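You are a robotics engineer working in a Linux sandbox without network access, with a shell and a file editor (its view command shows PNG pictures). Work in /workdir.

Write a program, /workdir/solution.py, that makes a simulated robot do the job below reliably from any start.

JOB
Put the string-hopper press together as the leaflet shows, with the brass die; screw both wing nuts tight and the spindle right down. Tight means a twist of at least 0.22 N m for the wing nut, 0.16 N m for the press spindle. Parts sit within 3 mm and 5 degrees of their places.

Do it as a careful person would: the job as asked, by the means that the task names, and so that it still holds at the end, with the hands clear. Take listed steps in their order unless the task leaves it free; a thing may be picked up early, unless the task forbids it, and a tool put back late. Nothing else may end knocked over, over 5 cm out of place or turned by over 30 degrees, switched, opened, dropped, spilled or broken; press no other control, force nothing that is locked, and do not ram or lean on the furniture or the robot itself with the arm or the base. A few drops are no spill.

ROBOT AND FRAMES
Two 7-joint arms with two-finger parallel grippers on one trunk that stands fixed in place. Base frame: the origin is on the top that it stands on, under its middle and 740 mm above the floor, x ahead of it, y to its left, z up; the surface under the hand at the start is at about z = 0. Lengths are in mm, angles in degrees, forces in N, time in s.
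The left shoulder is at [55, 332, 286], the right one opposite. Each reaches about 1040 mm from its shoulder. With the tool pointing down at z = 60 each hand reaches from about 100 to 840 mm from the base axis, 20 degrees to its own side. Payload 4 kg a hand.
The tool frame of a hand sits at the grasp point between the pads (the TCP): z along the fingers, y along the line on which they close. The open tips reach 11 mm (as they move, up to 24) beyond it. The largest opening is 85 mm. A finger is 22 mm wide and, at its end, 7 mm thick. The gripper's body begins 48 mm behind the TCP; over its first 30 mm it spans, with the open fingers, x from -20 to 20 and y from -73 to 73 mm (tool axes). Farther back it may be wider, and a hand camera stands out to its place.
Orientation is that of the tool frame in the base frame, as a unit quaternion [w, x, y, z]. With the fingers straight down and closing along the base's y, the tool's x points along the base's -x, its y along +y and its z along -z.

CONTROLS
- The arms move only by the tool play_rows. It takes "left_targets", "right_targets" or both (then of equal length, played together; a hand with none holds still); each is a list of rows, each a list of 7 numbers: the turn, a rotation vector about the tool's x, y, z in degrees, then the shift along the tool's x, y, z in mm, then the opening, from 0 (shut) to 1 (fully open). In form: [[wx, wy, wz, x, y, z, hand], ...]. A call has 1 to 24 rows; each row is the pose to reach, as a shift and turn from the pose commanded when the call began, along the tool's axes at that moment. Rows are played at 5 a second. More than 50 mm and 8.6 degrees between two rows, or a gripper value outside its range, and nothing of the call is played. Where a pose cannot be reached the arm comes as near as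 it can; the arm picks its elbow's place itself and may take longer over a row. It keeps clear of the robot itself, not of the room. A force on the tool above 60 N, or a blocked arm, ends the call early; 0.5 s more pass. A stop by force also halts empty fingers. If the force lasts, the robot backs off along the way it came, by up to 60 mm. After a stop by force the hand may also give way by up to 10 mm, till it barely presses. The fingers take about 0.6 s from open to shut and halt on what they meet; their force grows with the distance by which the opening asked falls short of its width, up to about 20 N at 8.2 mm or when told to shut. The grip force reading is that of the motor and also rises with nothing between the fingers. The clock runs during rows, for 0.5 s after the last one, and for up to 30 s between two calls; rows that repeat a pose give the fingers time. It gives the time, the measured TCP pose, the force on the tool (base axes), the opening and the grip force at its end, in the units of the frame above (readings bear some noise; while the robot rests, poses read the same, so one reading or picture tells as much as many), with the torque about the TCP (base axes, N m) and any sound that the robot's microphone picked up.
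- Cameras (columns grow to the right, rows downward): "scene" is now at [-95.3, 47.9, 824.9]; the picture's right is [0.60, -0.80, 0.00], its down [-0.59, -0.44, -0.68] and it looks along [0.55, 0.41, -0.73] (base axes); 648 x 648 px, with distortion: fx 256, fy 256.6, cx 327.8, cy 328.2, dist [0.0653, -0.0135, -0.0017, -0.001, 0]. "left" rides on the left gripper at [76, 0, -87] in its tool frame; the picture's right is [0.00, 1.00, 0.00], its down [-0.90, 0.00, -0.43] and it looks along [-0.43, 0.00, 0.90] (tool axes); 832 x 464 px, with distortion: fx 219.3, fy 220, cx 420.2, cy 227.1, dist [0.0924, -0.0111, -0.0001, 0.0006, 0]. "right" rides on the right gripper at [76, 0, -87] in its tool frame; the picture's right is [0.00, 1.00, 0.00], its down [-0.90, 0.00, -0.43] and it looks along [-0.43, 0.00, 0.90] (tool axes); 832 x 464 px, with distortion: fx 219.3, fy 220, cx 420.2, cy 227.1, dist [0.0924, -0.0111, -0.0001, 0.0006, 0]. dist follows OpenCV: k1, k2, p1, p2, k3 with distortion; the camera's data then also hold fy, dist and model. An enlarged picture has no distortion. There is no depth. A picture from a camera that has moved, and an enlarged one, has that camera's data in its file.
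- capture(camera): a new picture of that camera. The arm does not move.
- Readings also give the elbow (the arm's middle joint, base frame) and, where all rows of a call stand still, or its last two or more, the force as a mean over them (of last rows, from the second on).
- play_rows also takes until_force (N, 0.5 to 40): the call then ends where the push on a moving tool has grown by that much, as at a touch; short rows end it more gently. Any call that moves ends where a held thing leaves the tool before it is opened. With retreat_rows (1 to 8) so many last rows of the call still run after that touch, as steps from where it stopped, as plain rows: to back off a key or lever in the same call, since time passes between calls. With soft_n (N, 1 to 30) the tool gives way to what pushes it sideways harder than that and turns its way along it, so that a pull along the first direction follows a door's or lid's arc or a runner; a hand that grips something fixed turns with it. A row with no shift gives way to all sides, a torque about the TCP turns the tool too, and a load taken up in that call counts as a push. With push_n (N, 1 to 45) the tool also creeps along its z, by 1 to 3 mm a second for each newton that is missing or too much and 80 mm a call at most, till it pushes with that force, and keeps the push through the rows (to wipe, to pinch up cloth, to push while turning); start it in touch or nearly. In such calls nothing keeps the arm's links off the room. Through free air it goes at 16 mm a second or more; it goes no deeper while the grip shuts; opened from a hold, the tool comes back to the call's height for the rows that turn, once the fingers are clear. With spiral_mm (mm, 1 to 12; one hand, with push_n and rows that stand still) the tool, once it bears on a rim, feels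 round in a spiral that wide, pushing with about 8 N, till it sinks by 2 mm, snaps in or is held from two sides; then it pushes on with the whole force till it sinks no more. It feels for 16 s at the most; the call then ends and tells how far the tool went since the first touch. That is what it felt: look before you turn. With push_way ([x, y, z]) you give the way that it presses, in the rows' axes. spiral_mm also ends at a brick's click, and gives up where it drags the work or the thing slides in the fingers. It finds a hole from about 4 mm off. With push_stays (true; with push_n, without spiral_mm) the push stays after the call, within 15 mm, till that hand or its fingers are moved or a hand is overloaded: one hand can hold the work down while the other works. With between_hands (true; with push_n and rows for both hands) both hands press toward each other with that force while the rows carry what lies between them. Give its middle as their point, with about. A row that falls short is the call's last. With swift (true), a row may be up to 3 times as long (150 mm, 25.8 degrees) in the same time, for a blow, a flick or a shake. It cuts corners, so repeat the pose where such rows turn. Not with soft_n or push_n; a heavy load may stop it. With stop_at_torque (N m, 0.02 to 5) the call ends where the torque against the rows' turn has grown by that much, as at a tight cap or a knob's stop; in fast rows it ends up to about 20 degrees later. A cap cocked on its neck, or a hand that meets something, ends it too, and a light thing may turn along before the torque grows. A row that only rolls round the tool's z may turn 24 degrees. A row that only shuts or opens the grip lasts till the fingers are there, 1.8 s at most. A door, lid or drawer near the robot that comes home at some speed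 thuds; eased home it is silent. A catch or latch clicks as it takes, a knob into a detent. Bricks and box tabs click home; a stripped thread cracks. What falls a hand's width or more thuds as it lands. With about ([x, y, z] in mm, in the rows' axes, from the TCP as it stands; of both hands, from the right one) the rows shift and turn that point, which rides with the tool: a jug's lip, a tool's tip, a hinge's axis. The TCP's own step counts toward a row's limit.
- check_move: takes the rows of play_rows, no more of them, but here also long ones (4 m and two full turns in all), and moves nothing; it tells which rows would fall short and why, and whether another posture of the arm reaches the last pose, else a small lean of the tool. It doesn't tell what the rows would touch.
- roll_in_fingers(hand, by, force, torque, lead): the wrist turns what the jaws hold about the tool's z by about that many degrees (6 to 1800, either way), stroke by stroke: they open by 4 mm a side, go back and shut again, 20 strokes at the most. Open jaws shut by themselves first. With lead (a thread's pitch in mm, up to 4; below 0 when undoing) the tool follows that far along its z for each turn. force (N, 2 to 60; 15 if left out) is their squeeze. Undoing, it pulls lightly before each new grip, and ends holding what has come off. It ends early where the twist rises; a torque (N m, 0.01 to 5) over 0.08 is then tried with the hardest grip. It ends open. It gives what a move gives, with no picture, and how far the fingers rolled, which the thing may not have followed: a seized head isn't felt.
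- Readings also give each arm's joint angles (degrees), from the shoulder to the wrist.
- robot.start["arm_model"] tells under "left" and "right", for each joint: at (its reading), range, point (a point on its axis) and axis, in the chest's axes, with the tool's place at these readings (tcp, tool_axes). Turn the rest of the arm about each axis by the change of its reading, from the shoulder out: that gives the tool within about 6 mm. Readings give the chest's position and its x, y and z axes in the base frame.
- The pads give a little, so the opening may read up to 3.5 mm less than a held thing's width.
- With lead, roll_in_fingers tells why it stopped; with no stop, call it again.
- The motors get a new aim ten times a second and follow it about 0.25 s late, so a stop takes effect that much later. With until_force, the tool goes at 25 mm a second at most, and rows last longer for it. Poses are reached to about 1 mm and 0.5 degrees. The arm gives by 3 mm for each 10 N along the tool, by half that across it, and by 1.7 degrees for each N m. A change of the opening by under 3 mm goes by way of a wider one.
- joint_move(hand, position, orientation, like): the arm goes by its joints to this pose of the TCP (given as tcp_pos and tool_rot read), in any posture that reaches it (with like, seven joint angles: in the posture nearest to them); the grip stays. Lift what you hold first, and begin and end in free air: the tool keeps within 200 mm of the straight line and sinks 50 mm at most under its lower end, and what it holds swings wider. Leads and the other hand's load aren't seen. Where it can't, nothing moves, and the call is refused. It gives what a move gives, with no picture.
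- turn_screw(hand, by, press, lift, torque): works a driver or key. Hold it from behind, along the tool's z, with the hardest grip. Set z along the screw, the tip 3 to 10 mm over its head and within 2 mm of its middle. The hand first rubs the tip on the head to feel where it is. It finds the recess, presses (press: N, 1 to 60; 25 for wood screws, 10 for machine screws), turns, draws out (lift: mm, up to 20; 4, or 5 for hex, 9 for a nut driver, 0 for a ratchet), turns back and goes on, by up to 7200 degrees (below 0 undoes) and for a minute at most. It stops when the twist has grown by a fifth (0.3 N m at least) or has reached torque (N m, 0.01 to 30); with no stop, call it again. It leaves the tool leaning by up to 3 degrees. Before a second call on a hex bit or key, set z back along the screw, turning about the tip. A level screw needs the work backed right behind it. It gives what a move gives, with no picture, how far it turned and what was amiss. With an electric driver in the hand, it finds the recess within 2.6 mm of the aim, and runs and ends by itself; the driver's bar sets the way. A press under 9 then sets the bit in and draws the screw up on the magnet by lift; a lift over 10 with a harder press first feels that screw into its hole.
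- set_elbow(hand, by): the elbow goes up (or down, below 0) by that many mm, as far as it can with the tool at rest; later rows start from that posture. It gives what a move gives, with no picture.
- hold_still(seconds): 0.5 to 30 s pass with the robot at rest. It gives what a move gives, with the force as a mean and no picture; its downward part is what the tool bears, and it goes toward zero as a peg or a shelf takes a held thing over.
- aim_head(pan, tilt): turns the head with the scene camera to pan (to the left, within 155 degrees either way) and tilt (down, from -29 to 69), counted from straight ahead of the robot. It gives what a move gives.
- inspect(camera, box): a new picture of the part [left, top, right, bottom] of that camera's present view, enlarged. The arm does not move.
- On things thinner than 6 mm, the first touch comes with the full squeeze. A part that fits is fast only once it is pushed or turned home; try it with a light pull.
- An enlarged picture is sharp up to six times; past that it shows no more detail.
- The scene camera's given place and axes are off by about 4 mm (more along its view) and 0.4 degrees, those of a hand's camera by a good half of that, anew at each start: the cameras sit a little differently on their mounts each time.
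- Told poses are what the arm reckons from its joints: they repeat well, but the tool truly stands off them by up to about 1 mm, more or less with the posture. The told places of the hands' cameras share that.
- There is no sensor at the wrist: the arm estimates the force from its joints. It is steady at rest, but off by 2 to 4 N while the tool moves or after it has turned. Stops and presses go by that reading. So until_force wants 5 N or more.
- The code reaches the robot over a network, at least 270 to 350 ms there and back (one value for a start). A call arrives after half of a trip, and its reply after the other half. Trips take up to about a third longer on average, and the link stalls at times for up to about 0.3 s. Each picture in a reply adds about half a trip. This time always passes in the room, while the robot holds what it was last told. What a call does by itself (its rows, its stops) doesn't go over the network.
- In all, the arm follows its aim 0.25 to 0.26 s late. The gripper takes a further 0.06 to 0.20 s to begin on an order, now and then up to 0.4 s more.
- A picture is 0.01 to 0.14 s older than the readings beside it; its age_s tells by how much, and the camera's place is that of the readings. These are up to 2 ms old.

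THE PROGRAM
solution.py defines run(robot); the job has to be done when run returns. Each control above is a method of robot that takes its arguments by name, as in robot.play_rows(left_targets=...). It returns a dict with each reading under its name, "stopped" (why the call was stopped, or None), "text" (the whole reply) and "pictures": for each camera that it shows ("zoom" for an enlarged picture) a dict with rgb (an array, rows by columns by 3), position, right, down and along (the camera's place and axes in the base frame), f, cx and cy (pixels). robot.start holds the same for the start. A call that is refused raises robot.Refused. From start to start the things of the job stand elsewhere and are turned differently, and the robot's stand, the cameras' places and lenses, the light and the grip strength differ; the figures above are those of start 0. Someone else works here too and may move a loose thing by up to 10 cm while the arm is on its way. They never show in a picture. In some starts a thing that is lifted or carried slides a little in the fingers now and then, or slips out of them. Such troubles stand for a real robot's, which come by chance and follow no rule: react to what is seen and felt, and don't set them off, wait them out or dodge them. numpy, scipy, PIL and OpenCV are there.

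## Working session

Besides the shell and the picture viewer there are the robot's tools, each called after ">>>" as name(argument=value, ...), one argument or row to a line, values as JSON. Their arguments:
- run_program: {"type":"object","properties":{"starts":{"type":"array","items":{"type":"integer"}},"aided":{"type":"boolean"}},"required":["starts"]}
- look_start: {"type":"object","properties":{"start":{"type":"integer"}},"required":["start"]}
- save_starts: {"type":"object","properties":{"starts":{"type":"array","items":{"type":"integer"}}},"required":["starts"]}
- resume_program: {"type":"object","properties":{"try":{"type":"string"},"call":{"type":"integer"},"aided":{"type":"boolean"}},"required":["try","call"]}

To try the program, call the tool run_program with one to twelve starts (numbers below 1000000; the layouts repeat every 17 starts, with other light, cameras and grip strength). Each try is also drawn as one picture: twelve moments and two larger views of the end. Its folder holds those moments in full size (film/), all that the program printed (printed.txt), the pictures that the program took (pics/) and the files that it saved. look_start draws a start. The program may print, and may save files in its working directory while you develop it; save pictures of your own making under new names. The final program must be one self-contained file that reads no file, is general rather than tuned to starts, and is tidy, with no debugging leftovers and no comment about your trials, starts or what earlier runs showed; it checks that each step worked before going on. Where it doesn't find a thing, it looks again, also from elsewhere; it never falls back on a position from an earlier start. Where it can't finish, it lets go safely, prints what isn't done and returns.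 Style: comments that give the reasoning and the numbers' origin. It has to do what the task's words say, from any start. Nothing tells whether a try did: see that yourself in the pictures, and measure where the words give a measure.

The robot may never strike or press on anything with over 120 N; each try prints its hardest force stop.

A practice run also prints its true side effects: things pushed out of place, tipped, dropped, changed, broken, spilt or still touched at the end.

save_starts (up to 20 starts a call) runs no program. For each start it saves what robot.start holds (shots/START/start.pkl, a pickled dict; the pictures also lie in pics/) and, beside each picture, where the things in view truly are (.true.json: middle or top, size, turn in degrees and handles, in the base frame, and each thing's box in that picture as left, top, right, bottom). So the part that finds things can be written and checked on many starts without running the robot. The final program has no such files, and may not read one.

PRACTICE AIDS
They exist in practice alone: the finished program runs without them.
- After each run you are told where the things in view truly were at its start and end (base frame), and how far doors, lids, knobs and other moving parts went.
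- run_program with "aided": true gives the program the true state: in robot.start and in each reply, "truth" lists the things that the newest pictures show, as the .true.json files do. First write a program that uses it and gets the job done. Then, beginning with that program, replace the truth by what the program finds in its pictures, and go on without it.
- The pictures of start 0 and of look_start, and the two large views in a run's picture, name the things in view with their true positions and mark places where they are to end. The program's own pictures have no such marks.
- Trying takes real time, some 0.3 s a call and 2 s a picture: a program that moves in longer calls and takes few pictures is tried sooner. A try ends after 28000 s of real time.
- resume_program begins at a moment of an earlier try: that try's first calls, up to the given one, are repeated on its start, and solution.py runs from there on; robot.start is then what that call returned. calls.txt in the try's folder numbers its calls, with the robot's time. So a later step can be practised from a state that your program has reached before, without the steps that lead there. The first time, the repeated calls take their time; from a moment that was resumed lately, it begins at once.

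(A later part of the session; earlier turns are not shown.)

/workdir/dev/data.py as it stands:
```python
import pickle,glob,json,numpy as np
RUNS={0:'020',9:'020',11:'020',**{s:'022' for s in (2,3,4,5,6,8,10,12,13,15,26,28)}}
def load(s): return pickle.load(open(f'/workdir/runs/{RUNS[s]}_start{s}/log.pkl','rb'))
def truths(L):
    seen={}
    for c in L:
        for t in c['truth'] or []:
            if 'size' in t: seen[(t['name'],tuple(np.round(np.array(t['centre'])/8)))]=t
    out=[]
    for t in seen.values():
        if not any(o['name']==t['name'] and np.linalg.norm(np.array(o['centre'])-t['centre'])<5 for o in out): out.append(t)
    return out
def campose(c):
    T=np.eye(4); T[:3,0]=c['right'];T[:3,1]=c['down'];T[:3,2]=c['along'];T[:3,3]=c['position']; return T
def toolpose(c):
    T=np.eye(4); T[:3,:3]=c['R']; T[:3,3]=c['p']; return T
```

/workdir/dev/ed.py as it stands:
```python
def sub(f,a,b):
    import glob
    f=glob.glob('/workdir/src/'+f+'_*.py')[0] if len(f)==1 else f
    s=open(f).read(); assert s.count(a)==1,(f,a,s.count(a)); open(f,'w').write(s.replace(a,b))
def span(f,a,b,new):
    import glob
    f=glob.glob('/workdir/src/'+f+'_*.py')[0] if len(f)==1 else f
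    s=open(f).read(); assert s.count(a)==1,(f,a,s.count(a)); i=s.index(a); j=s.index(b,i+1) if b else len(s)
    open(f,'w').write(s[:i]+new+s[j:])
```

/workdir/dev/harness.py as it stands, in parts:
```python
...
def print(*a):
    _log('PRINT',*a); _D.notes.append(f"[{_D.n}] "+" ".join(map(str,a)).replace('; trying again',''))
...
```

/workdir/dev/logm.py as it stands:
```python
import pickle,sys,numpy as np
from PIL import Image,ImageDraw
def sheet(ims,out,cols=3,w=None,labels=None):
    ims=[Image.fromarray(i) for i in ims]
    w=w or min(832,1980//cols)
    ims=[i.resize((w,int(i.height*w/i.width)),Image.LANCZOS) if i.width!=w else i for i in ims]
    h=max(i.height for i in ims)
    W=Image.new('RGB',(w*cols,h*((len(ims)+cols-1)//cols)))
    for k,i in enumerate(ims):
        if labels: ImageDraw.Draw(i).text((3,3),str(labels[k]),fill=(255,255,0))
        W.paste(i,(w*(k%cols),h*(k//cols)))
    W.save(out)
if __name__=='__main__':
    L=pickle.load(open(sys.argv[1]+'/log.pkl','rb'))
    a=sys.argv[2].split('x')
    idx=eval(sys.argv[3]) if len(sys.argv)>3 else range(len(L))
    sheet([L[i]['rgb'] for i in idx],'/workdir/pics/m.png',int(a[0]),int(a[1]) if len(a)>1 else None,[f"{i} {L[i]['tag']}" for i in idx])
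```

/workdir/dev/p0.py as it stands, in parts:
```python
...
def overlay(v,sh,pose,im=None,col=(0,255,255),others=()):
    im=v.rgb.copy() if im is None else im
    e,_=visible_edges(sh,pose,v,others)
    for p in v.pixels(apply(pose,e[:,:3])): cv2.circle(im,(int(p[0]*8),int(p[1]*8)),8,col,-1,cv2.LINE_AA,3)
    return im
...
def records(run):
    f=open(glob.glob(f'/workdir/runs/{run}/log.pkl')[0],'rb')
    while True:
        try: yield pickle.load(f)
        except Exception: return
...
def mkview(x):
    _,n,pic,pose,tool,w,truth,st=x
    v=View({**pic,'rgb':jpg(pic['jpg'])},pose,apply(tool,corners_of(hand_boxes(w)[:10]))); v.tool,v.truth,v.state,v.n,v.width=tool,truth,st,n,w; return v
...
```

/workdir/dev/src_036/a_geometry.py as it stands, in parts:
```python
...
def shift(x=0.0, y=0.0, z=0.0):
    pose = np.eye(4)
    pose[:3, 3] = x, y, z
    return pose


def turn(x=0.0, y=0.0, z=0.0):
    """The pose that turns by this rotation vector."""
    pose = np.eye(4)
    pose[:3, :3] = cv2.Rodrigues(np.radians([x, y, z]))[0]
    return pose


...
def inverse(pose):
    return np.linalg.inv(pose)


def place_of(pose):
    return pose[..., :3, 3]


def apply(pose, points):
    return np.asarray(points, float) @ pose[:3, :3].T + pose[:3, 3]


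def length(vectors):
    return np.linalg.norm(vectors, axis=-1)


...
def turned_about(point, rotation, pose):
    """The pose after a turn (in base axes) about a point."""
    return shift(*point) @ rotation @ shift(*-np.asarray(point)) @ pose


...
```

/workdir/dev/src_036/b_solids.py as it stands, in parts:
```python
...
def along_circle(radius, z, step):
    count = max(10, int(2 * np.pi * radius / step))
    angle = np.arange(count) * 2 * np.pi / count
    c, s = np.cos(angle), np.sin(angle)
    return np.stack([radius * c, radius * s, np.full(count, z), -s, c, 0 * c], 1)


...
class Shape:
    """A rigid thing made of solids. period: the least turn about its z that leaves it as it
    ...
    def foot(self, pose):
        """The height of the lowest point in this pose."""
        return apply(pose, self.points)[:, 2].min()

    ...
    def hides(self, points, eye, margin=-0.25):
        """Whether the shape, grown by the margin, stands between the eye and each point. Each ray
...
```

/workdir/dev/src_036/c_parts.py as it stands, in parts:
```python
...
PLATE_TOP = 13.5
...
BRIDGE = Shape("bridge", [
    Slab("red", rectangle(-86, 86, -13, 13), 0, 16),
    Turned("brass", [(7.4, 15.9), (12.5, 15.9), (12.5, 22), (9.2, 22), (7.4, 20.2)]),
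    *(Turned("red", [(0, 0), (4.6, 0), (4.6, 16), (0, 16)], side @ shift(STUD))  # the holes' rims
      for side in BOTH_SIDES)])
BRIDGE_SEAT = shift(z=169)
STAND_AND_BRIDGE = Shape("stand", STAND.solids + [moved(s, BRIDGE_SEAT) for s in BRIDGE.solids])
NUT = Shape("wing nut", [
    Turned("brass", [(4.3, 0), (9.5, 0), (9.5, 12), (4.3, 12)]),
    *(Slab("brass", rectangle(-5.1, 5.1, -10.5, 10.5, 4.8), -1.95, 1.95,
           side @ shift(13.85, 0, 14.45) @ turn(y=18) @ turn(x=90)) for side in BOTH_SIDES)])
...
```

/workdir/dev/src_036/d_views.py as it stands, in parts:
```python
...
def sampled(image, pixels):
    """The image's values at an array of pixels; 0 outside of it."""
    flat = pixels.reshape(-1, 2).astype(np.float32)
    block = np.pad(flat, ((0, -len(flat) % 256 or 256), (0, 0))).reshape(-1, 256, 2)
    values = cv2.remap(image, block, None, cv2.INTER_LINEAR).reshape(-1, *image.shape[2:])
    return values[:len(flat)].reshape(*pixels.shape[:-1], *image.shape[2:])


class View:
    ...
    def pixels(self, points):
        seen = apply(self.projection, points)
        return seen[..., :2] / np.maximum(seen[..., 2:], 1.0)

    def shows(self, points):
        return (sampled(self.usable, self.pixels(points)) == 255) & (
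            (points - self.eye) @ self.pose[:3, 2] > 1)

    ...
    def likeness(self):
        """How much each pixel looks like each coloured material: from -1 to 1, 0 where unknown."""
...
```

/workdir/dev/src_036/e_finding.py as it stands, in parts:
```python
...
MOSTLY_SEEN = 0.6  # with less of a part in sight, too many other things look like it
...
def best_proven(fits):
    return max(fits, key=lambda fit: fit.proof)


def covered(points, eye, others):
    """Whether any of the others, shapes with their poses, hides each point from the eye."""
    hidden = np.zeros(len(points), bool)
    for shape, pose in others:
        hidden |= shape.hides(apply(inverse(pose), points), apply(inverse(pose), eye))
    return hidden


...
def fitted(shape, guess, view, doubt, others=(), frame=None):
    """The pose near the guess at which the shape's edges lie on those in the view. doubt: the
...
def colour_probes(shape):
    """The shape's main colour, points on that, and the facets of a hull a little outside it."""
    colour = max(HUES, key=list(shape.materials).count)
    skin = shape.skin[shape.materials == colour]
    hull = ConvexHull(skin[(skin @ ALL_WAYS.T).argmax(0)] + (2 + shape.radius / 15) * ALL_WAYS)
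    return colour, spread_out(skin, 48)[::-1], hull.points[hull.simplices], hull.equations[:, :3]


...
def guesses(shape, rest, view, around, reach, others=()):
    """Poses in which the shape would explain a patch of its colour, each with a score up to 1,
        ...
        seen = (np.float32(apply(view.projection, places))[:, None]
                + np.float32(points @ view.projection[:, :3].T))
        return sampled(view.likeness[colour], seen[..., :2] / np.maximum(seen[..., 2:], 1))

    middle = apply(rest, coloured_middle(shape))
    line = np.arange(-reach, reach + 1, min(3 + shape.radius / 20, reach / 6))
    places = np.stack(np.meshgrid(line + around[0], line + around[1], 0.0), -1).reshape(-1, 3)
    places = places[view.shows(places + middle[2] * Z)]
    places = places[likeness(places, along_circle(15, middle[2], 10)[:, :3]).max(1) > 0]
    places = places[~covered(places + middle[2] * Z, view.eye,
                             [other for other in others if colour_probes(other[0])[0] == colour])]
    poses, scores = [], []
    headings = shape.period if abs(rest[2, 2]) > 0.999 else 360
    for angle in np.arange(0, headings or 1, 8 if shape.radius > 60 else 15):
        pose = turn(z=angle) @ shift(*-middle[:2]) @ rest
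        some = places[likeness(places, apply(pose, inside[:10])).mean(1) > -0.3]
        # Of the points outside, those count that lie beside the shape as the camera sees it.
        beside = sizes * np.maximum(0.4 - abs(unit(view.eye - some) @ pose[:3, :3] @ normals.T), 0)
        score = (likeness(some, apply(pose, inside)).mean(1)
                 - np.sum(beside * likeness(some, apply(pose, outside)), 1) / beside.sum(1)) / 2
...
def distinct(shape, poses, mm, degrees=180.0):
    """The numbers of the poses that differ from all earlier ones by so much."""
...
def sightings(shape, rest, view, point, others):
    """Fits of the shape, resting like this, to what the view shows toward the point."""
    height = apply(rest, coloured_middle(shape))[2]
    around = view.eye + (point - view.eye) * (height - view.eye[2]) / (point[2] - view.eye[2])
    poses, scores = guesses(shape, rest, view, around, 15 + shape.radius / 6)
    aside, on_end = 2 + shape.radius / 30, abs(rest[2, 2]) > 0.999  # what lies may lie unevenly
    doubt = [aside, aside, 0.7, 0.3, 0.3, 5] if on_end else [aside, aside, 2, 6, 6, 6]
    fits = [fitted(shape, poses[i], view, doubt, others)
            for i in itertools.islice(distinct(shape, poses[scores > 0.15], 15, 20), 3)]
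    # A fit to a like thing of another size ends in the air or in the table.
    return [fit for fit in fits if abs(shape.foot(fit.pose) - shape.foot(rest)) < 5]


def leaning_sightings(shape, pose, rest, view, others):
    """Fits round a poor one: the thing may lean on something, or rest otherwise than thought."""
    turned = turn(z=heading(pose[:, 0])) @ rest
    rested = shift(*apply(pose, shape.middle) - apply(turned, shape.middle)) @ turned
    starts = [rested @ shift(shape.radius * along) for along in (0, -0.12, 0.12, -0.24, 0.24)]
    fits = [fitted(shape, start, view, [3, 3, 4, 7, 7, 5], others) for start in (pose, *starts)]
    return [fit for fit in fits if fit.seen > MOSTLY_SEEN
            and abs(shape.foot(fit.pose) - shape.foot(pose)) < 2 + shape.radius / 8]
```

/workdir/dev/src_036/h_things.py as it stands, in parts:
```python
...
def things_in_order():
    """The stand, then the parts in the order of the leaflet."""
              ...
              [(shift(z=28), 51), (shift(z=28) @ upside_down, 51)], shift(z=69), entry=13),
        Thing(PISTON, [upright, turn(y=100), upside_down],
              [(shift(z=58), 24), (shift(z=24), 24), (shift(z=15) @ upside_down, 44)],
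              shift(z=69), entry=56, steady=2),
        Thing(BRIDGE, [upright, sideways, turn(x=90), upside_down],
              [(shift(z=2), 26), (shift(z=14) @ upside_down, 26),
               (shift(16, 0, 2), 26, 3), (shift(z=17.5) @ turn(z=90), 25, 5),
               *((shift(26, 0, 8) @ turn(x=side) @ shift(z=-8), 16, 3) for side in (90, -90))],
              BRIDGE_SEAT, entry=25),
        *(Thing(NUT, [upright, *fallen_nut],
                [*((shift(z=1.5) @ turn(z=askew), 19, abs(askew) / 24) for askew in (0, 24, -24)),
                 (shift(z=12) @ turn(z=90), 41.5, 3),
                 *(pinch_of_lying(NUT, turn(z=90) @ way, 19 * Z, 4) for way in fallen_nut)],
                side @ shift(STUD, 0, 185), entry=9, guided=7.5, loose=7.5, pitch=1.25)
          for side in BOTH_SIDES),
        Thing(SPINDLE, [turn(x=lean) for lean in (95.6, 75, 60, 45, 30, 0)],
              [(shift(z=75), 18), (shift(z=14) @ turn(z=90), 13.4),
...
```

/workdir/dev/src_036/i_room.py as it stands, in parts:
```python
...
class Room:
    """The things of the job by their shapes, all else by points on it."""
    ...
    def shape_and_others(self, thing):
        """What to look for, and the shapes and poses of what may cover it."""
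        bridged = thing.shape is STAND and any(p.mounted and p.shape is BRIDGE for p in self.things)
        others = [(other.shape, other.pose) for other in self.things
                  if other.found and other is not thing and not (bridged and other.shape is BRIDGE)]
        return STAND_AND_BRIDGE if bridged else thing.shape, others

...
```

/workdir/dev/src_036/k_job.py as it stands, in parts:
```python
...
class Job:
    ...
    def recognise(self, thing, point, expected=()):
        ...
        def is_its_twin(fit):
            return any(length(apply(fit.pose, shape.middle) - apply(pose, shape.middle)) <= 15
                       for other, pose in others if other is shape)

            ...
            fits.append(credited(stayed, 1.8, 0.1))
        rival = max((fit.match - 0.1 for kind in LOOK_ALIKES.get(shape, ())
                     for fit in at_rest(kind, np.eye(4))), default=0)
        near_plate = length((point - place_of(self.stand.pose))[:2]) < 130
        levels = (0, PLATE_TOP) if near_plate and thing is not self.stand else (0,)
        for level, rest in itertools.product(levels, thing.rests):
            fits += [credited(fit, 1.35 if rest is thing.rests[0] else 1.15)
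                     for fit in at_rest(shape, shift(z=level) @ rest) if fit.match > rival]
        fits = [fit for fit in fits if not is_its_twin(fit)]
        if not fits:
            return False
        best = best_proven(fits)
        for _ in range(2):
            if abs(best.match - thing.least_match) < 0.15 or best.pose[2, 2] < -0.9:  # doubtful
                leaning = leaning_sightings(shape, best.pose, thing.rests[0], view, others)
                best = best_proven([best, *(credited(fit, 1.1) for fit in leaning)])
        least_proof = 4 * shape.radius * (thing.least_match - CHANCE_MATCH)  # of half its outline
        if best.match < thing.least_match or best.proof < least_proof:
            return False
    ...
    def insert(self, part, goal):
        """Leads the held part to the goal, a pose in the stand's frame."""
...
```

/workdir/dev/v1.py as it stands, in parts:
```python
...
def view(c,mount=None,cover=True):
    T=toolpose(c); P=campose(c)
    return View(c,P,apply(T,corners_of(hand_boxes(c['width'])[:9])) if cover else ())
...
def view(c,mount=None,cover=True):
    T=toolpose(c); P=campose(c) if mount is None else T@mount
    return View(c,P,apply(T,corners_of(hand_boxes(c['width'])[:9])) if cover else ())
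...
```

```bash
cd /workdir; python3 - <<'E'
import sys; sys.path.insert(0,'dev')
from ed import *
sub('c','BRIDGE_SEAT = shift(z=169)\n','BOSS = Shape("boss", BRIDGE.solids[1:2], period=0)\nBRIDGE_SEAT = shift(z=169)\n')
sub('e','''    places = places[likeness(places, along_circle(15, middle[2], 10)[:, :3]).max(1) > 0]
''','''    ring = along_circle(min(15, shape.radius / 2), middle[2], 10)[:, :3]
    places = places[likeness(places, ring).max(1) > 0]
''')
sub('e','''def leaning_sightings(''','''def sightings_by_boss(rest, view, point, others):
    """Fits of the bridge that lies on the stand's plate. Red on red, it stands out only by its
    brass boss, and is tried at all headings round that."""
    poses, scores = guesses(BOSS, rest, view, point, 120, others)
    starts = [turned_about(apply(pose, BOSS.middle), turn(z=angle), pose)
              for pose in poses[scores > 0.15][:1] for angle in range(0, 360, 12)]
    fits = [fitted(BRIDGE, start, view, [2, 2, 2, 4, 4, 4], others) for start in starts]
    return [fit for fit in fits if fit.seen > MOSTLY_SEEN]


def leaning_sightings(''')
E
cat > /tmp/b2.py <<'E'
exec(open('/workdir/dev/p0.py').read())
print(BOSS.radius,NUT.radius)
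TH=things_in_order()
for run,calls in (('036_start114',(463,475,487,499,510,522,534,546,559,571,582,591,608,625,637,649)),('033_start53',(382,385,394,407,409,416)),('033_start59',(270,316)),('032_start53',(303,))):
  for x in records(run):
    if x[0]!='view' or x[1] not in calls: continue
    v=mkview(x)
    for t,s in zip(TH,v.state['things']): vars(t).update(s)
    room=Room(TH,[[55,332,286],[55,-332,286]]); sh,oth=room.shape_and_others(TH[4])
    tr=[t for t in v.truth if t['name']=='press bridge'][0]
    t0=time.time(); out=[]
    for k,rest in enumerate(TH[4].rests):
        if k==1: continue
        fs=sightings_by_boss(shift(z=PLATE_TOP)@rest,v,place_of(TH[0].pose),oth)
        if fs:
            f=best_proven(fs); out.append(f'{k}: m{f.match:.2f} p{f.proof:.0f} e{length(apply(f.pose,BRIDGE.middle)-tr["centre"]):.0f}')
    print(run[-3:],x[1],tr['tilt'],' | '.join(out),round(time.time()-t0),flush=True)
E
python3 /tmp/b2.py
```

```text
12.866720638919617 22.3820685356796
114 463 90 2: m0.63 p273 e2 4
114 475 90 0: m0.10 p-90 e15 | 2: m0.63 p237 e1 | 3: m0.50 p135 e23 4
114 487 90 2: m0.35 p64 e14 | 3: m0.24 p-8 e30 3
114 499 90 2: m0.56 p201 e1 | 3: m0.29 p22 e28 3
114 510 90  4
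114 522 90 2: m0.65 p200 e5 4
114 534 90 2: m0.10 p-66 e11 5
114 546 90 0: m0.19 p-39 e22 | 2: m0.51 p173 e3 | 3: m0.27 p10 e11 5
114 559 90  5
114 571 90 0: m0.10 p-82 e82 | 2: m0.52 p164 e5 | 3: m0.26 p3 e34 5
114 582 90  0
114 591 90 3: m0.11 p-45 e49 5
114 608 90 2: m0.68 p263 e2 | 3: m0.35 p67 e7 4
114 625 90 2: m0.38 p77 e16 4
114 637 90  4
114 649 90  3
t53 382 0 0: m0.68 p364 e2 | 2: m0.10 p-63 e86 | 3: m0.14 p-45 e56 4
t53 385 0 0: m0.70 p376 e2 | 2: m0.14 p-36 e89 | 3: m0.35 p59 e5 4
t53 394 0 0: m0.71 p399 e2 | 2: m0.37 p77 e8 | 3: m0.34 p56 e8 4
t53 407 0 0: m0.76 p446 e2 | 2: m0.33 p48 e7 | 3: m0.21 p-29 e11 3
t53 409 0 0: m0.77 p460 e2 | 2: m0.39 p85 e8 | 3: m0.30 p30 e8 3
t59 270 0 0: m0.73 p436 e1 | 2: m0.39 p92 e17 | 3: m0.79 p357 e4 4
t59 316 0 0: m0.68 p368 e1 | 2: m0.39 p91 e9 | 3: m0.29 p24 e9 4
t53 303 0 0: m0.70 p409 e2 | 2: m0.49 p138 e4 | 3: m0.41 p103 e6 4
```

```bash
cd /workdir; cat > /tmp/b3.py <<'E'
exec(open('/workdir/dev/p0.py').read())
TH=things_in_order(); ims=[];lab=[]
for run,calls in (('036_start114',(487,510,534,559,571,591,625,637,649)),):
  for x in records(run):
    if x[0]!='view' or x[1] not in calls: continue
    v=mkview(x)
    for t,s in zip(TH,v.state['things']): vars(t).update(s)
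    room=Room(TH,[[55,332,286],[55,-332,286]]); sh,oth=room.shape_and_others(TH[4])
    poses,scores=guesses(BOSS,shift(z=PLATE_TOP)@TH[4].rests[2],v,place_of(TH[0].pose),120,oth)
    im=v.rgb.copy(); s=''
    for i,c in zip(distinct(BOSS,poses,15),((0,255,255),(255,0,255),(0,0,255))): im=overlay(v,BOSS,poses[i],im,c); s+=f' {scores[i]:.2f}'
    ims.append(im); lab.append(f'{x[1]}{s}')
sheet(ims,'/workdir/pics/m.png',3,620,lab)
E
python3 /tmp/b3.py
```

```text
(no output)
```

View /workdir/pics/m.png

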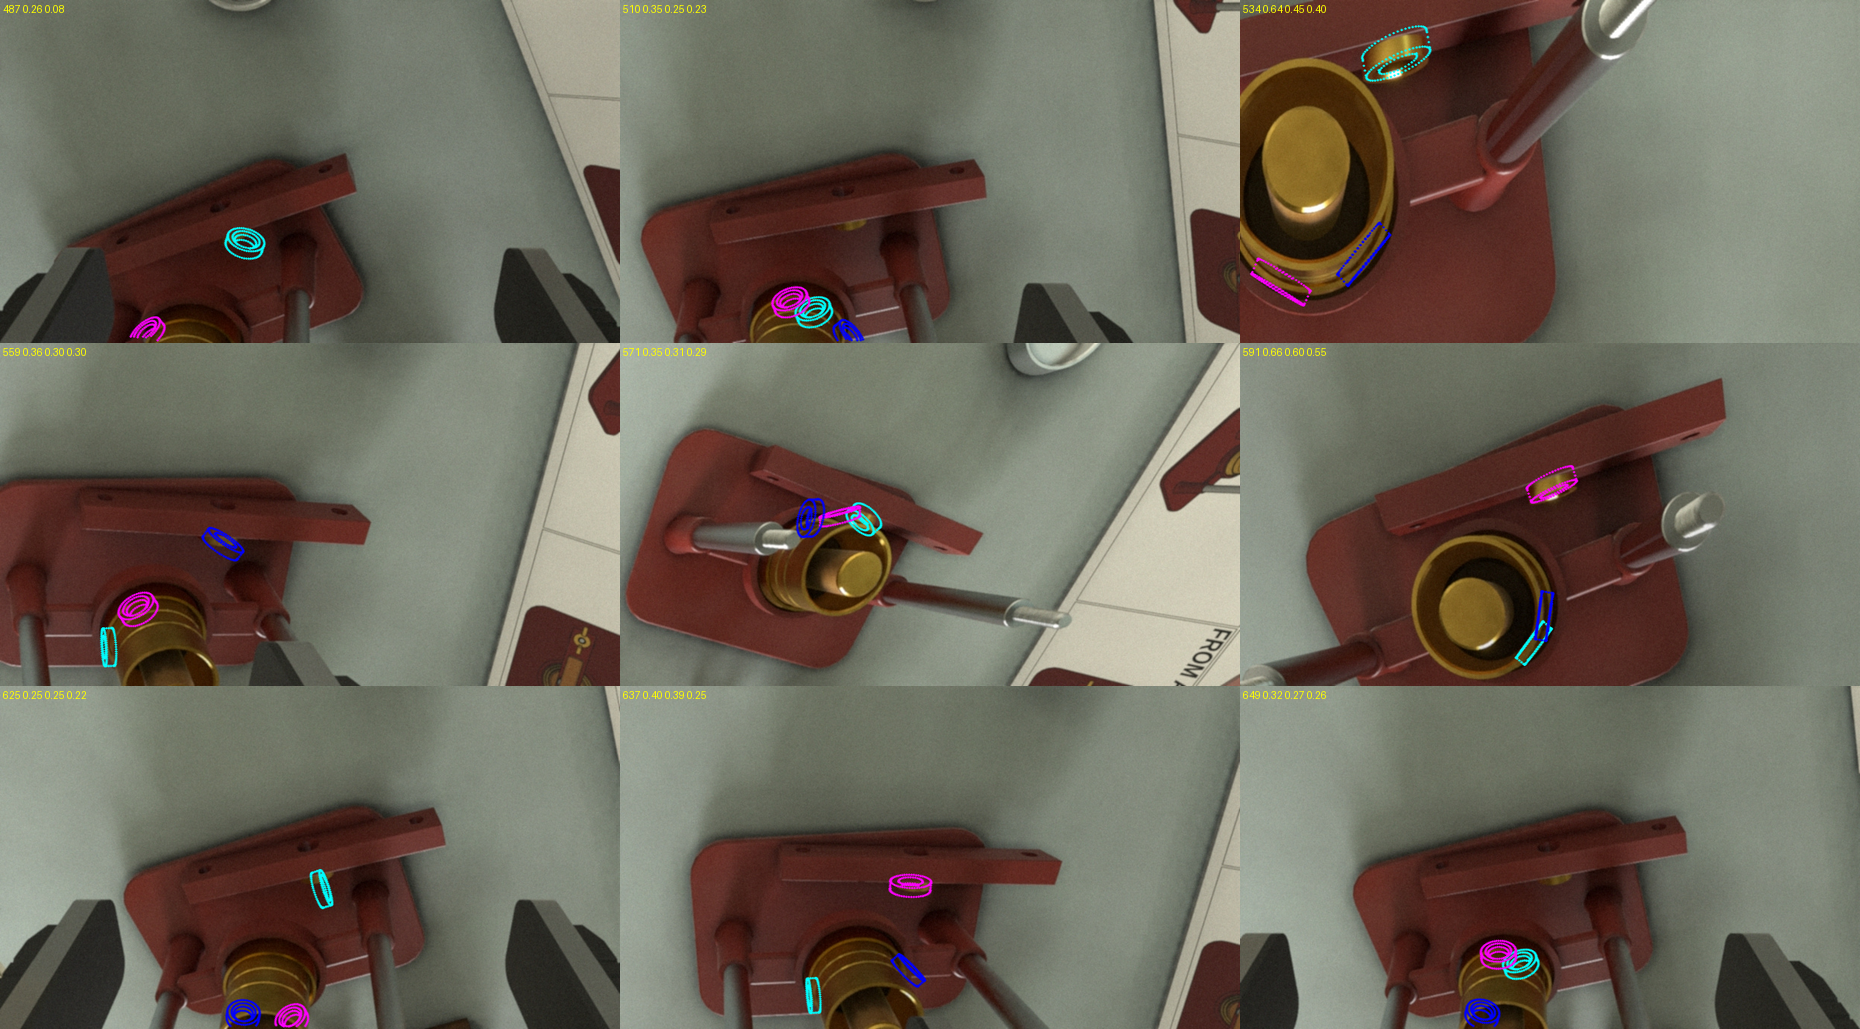

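```bash
cd /workdir; python3 - <<'E'
import sys; sys.path.insert(0,'dev')
from ed import *
sub('e','''def covered(points, eye, others):
    """Whether any of the others, shapes with their poses, hides each point from the eye."""
    hidden = np.zeros(len(points), bool)
    for shape, pose in others:
        hidden |= shape.hides(apply(inverse(pose), points), apply(inverse(pose), eye))
''','''def covered(points, eye, others, margin=-0.25):
    """Whether any of the others, shapes with their poses, hides each point from the eye."""
    hidden = np.zeros(len(points), bool)
    for shape, pose in others:
        hidden |= shape.hides(apply(inverse(pose), points), apply(inverse(pose), eye), margin)
''')
sub('e','''    places = places[~covered(places + middle[2] * Z, view.eye,
                             [other for other in others if colour_probes(other[0])[0] == colour])]
''','''    same_colour = [other for other in others if colour_probes(other[0])[0] == colour]
    places = places[~covered(places + middle[2] * Z, view.eye, same_colour, margin=4)]
''')
sub('e','[2, 2, 2, 4, 4, 4]','[3, 3, 2, 4, 4, 4]')
E
python3 /tmp/b2.py
```

```text
12.866720638919617 22.3820685356796
114 463 90 0: m0.25 p0 e18 | 2: m0.64 p276 e1 | 3: m0.31 p35 e3 5
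114 475 90 0: m0.31 p45 e20 | 2: m0.64 p242 e1 | 3: m0.49 p128 e23 5
114 487 90 2: m0.35 p66 e14 | 3: m0.26 p6 e30 3
114 499 90 2: m0.59 p219 e0 | 3: m0.27 p14 e28 2
114 510 90 2: m0.33 p55 e15 | 3: m0.27 p15 e29 2
114 522 90 2: m0.69 p246 e3 | 3: m0.35 p56 e21 2
114 534 90 0: m0.13 p-67 e17 | 2: m0.11 p-63 e15 3
114 546 90 0: m0.22 p-20 e21 | 2: m0.53 p187 e2 | 3: m0.28 p17 e10 3
114 559 90 2: m0.60 p180 e3 1
114 571 90 2: m0.59 p194 e3 | 3: m0.24 p-3 e20 2
114 582 90  0
114 591 90 0: m0.33 p68 e15 | 2: m0.64 p283 e1 | 3: m0.28 p20 e3 4
114 608 90 0: m0.26 p5 e4 | 2: m0.70 p280 e2 | 3: m0.37 p79 e6 5
114 625 90 2: m0.39 p89 e16 | 3: m0.31 p33 e31 3
114 637 90 2: m0.56 p202 e1 2
114 649 90 2: m0.33 p51 e17 | 3: m0.30 p31 e30 3
t53 382 0 0: m0.68 p364 e2 | 2: m0.38 p68 e4 | 3: m0.36 p61 e7 6
t53 385 0 0: m0.70 p380 e2 | 2: m0.23 p-9 e3 | 3: m0.35 p59 e6 6
t53 394 0 0: m0.71 p399 e2 | 2: m0.39 p82 e7 | 3: m0.34 p54 e10 5
t53 407 0 0: m0.75 p442 e2 | 2: m0.39 p83 e5 | 3: m0.27 p16 e8 5
t53 409 0 0: m0.77 p460 e2 | 2: m0.43 p111 e8 | 3: m0.79 p350 e7 5
t59 270 0 0: m0.73 p435 e1 | 2: m0.51 p175 e8 | 3: m0.79 p359 e4 5
t59 316 0 0: m0.68 p371 e1 | 2: m0.38 p82 e9 | 3: m0.30 p35 e8 5
t53 303 0 0: m0.71 p415 e2 | 2: m0.50 p147 e4 | 3: m0.67 p275 e2 5
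```

```bash
cd /workdir; cat > /tmp/b4.py <<'E'
exec(open('/workdir/dev/p0.py').read())
import re
TH=things_in_order()
for d in sorted(glob.glob('/workdir/runs/03[1236]*/log.txt')):
    run=d.split('/')[3]; want={}
    for l in open(d):
        m=re.match(r' *(\d+) +[\d.]+ +recognise -> bridge True',l)
        if m: want[int(m[1])]=1
    prev=None; out=[]
    for x in records(run):
        if x[0] not in('view','state'): continue
        if prev is not None:
            v=mkview(prev); prev=None
            for t,s in zip(TH,x[-1]['things']): vars(t).update(s)
            room=Room(TH,[[55,332,286],[55,-332,286]]); sh,oth=room.shape_and_others(TH[4]); pose=TH[4].pose
            p=apply(pose,BOSS.skin); p=p[v.shows(p)&~covered(p,v.eye,[(BRIDGE,pose),*oth])]
            out.append(f"{len(p)}:{sampled(v.likeness['brass'],v.pixels(p)).mean() if len(p) else 0:.1f}")
        if x[0]=='view' and x[1] in want: prev=x
    print(run,' '.join(out),flush=True)
print(len(BOSS.skin))
E
python3 /tmp/b4.py
```

```text
031_start37 76:0.5 78:0.5 77:0.5 77:0.5
031_start39 77:0.7 77:0.5 75:0.5 75:0.4
031_start40 77:0.6 80:0.5 77:0.5 77:0.4
031_start42 77:0.5 79:0.5 77:0.5 77:0.4
031_start43 80:0.5 75:0.4 75:0.4 76:0.5
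031_start44 77:0.6 77:0.6 77:0.5 77:0.4
031_start46 77:0.6 78:0.5 77:0.5 76:0.4
031_start47 77:0.5 78:0.5 77:0.5 77:0.5
031_start55 77:0.3 78:0.6 77:0.6 79:0.6 78:0.6 77:0.6 77:0.4
031_start62 66:0.1 94:0.6 88:0.8 90:0.9
032_start51 93:-1.0 78:0.7 78:0.5 76:0.5 79:0.6 78:0.6 77:0.5 76:0.3
032_start53 76:0.4 77:0.5 77:0.5 0:0.0 0:0.0 0:0.0 0:0.0 0:0.0 0:0.0 0:0.0 0:0.0 0:0.0 0:0.0 0:0.0 0:0.0 0:0.0 0:0.0
032_start59 76:0.7 78:0.6 77:0.5 0:0.0 0:0.0 0:0.0 0:0.0 0:0.0 0:0.0 0:0.0 0:0.0 0:0.0 0:0.0 0:0.0 0:0.0 0:0.0 0:0.0
032_start60 79:0.3 75:0.3 75:0.2 75:0.3 75:0.2 75:0.2 76:0.2
032_start61 76:0.5 77:0.5 76:0.5 6:-1.0 85:-1.0 88:-1.0 88:-1.0 87:-1.0 86:-1.0 86:-1.0 88:-1.0 90:-1.0 93:-1.0 90:-1.0 90:-1.0 89:-1.0 89:-1.0
032_start72 76:0.6 82:0.6 79:0.7 76:0.6 75:0.5 85:0.2 91:0.1 87:-1.0 0:0.0 0:0.0 0:0.0 0:0.0 76:0.4 80:0.4 76:0.4 76:0.4
033_start51 76:0.7 77:0.6 76:0.5 81:0.1 81:0.5 94:0.7 78:0.5 77:0.5 77:0.5
033_start53 76:0.4 77:0.5 77:0.5 91:0.4 77:0.2 75:0.2 78:0.3 77:0.2 75:0.2 75:0.6
033_start59 76:0.7 78:0.7 77:0.6 86:-1.0 76:0.3 95:0.8 77:0.6 75:0.4 75:0.5 76:0.5 75:0.5 75:0.7
033_start60 79:0.3 75:0.3 75:0.2 76:0.2 76:0.2 75:0.2 76:0.2
033_start61 76:0.5 78:0.5 77:0.5 0:0.0 70:0.4 97:0.7 78:0.5 77:0.5 77:0.4
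033_start72 76:0.6 79:0.6 77:0.6 90:0.4 78:0.7 77:0.6 77:0.4
036_start114 77:0.6 77:0.6 77:0.5 45:0.5 85:-0.1 43:0.4 24:-1.0 26:-1.0 71:-1.0 67:-1.0 67:-1.0 67:-1.0 67:-1.0 0:0.0 31:-1.0 24:-1.0 24:-1.0 77:-1.0 74:-1.0 14:-1.0 26:-1.0 67:-1.0 67:-1.0 26:-1.0 74:-1.0 74:-1.0 26:-1.0 73:-1.0 67:-1.0 66:-1.0 0:0.0 76:-1.0 67:-1.0
036_start18 77:0.6 79:0.5 76:0.4 95:0.6 78:0.5 77:0.5 86:-1.0 93:0.6 91:0.6 79:0.6 76:0.6 76:0.3
036_start200 77:0.6 80:0.7 77:0.6 77:0.5
036_start201 76:0.7 79:0.5 77:0.4 77:0.3
036_start205 77:0.5 78:0.6 76:0.6 76:0.4
036_start207 76:0.5 78:0.5 77:0.5 77:0.5
036_start208 75:0.6 78:0.7 77:0.6 76:0.5
036_start209 77:0.6 90:0.6 77:0.5 77:0.4
036_start211 77:0.6 79:0.5 77:0.4 77:0.4
036_start212 77:0.7 77:0.6 77:0.5 77:0.5
036_start213 81:0.5 75:0.5 75:0.5 75:0.5
036_start214 77:0.5 77:0.5 77:0.5 76:0.5
147
```

```bash
cd /workdir; python3 - <<'E'
import sys; sys.path.insert(0,'dev')
from ed import *
span('e','def sightings_by_boss(','def leaning_sightings(','''def lacks_boss(pose, view, others):
    """Whether the view has no brass where it would show the boss of a bridge in this pose. By its
    edges alone, a bridge on its side may be taken to lie the other way round."""
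    points = apply(pose, BOSS.skin)
    points = points[view.shows(points) & ~covered(points, view.eye, [(BRIDGE, pose), *others])]
    brass = sampled(view.likeness["brass"], view.pixels(points)) > 0
    return len(brass) >= 10 and brass.mean() < 0.2  # shade and gloss leave 0.4 or more


''')
sub('e','''    fits = [fitted(shape, poses[i], view, doubt, others)
            for i in itertools.islice(distinct(shape, poses[scores > 0.15], 15, 20), 3)]
''','''    starts = list(poses[list(itertools.islice(distinct(shape, poses[scores > 0.15], 15, 20), 3))])
    if shape is BRIDGE and shape.foot(rest) > 1:  # on the red plate, only its boss stands out
        poses, scores = guesses(BOSS, rest, view, around, 120, others)
        starts += [turned_about(apply(pose, BOSS.middle), turn(z=angle), pose)
                   for pose in poses[scores > 0.15][:1] for angle in range(0, 360, 12)]
    fits = [fitted(shape, start, view, doubt, others) for start in starts]
''')
sub('k','''        fits = [fit for fit in fits if not is_its_twin(fit)]
''','''        fits = [fit for fit in fits if not is_its_twin(fit)
                and not (shape is BRIDGE and lacks_boss(fit.pose, view, others))]
''')
sub('h','BRIDGE_SEAT, entry=25),','BRIDGE_SEAT, entry=25, least_match=0.5),')
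E
(python3 dev/r1.py '036_start114' bridge > /tmp/o1.txt 2>&1 &) ; timeout 570 python3 dev/r1.py '03[23]_start[56]*' bridge > /tmp/o2.txt 2>&1; cat /tmp/o1.txt | cut -c1-100| head -70; cat /tmp/o2.txt | cut -c1-100 | head -50
```

```text
36_start114 463 bridge look False -> True [ 0.1  0.3 -1.3] 90 90
36_start114 466 bridge scan False -> True [ 0.2  0.3 -1.5] 90 90
36_start114 469 bridge scan False -> True [ 0.2 -0.3  1.3] 90 90
36_start114 475 bridge look False -> True [ 1.2 -2.2  8.3] 90 85
36_start114 477 bridge scan False -> True [ 1.  -0.7  4.9] 90 90
36_start114 487 bridge look False -> True [-0.2 -0.3 -1.1] 90 89
36_start114 492 bridge scan False -> True [-0.  -0.2 -0.8] 90 89
36_start114 499 bridge look False -> True [0.4 0.2 0.3] 90 89
36_start114 504 bridge scan False -> True [ 0.2 -0.  -0.5] 90 89
36_start114 522 bridge look False -> True [ 1.5 -0.8 -1.8] 90 90
36_start114 546 bridge look False -> True [-1.3  1.2 -3.2] 90 89
36_start114 549 bridge scan False -> True [-1.3  0.9 -3. ] 90 88
36_start114 551 bridge scan False -> True [-1.5  1.2 -2.2] 90 90
36_start114 559 bridge look False -> True [ 0.9 -1.3 -1.5] 90 89
36_start114 571 bridge look True -> True [ 1.8  0.1 -2.7] 90 90
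36_start114 637 bridge look False -> True [0.5 0.4 0.1] 90 90
36_start114 641 bridge scan False -> True [0.5 0.4 0. ] 90 89
36_start114 649 bridge look False -> True [ 0.1 -0.4 -0.6] 90 89
36_start114 679 bridge look False -> True [ 0.7 -0.2 -0.4] 90 90
36_start114 691 bridge look False -> True [ 0.3 -0.6 -0.7] 90 90
36_start114 721 bridge look False -> True [ 0.1 -0.4 -0.6] 90 89
36_start114 771 bridge look True -> True [ 5.2  4.2 -1.7] 90 89
36_start114 790 bridge look True -> True [-0.9  0.7 -2.8] 90 89
36_start114 809 bridge look False -> True [ 0.7 -0.4 -0.7] 90 90
36_start114 815 bridge scan False -> True [ 0.8 -0.9 -1.1] 90 90
36_start114 855 bridge look True -> False
36_start114 869 bridge look True -> True [-0.8  0.9 -6.1] 90 175
36_start114 889 bridge look False -> True [-0.4 -0.4 -0.9] 90 90
36_start114 897 bridge look False -> True [-0.6 -0.4 -1.2] 90 90
032_start51 24 bridge scan True -> False
032_start53 303 bridge look False -> True [-0.1  0.9 -1.4] 0 0
032_start61 210 bridge scan True -> False
032_start61 216 bridge scan True -> False
032_start61 220 bridge look True -> False
032_start61 224 bridge look True -> False
032_start61 228 bridge look True -> False
032_start61 232 bridge look True -> False
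032_start61 236 bridge look True -> False
032_start61 240 bridge look True -> False
032_start61 244 bridge look True -> True [ 96.8 -25.3  -0.5] 0 176
032_start61 248 bridge look True -> False
032_start61 252 bridge look True -> False
032_start61 256 bridge look True -> False
032_start61 260 bridge look True -> False
032_start61 264 bridge look True -> False
032_start61 268 bridge look True -> False
033_start51 203 bridge look True -> False
033_start53 382 bridge look False -> True [-0.6  1.  -1.4] 0 0
033_start53 407 bridge look False -> True [-0.9  0.3 -1.3] 0 0
033_start53 418 bridge look False -> True [ 0.   0.4 -1.2] 0 0
033_start53 424 bridge scan False -> True [ 0.1  0.4 -1.4] 0 0
033_start53 430 bridge look False -> True [-0.8  0.5 -1.5] 0 0
033_start53 434 bridge scan False -> True [-0.8  0.4 -1.6] 0 0
033_start53 436 bridge scan False -> True [-0.7  0.4 -1.6] 0 0
033_start53 442 bridge look False -> True [-1.  -0.1 -1.6] 0 0
033_start53 448 bridge scan False -> True [-0.9 -0.1 -1.7] 0 0
033_start53 454 bridge look False -> True [-0.3  0.1 -1.1] 0 0
033_start53 458 bridge scan False -> True [-0.3  0.2 -1.2] 0 0
033_start53 459 bridge scan False -> True [-0.3  0.2 -1.1] 0 0
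```

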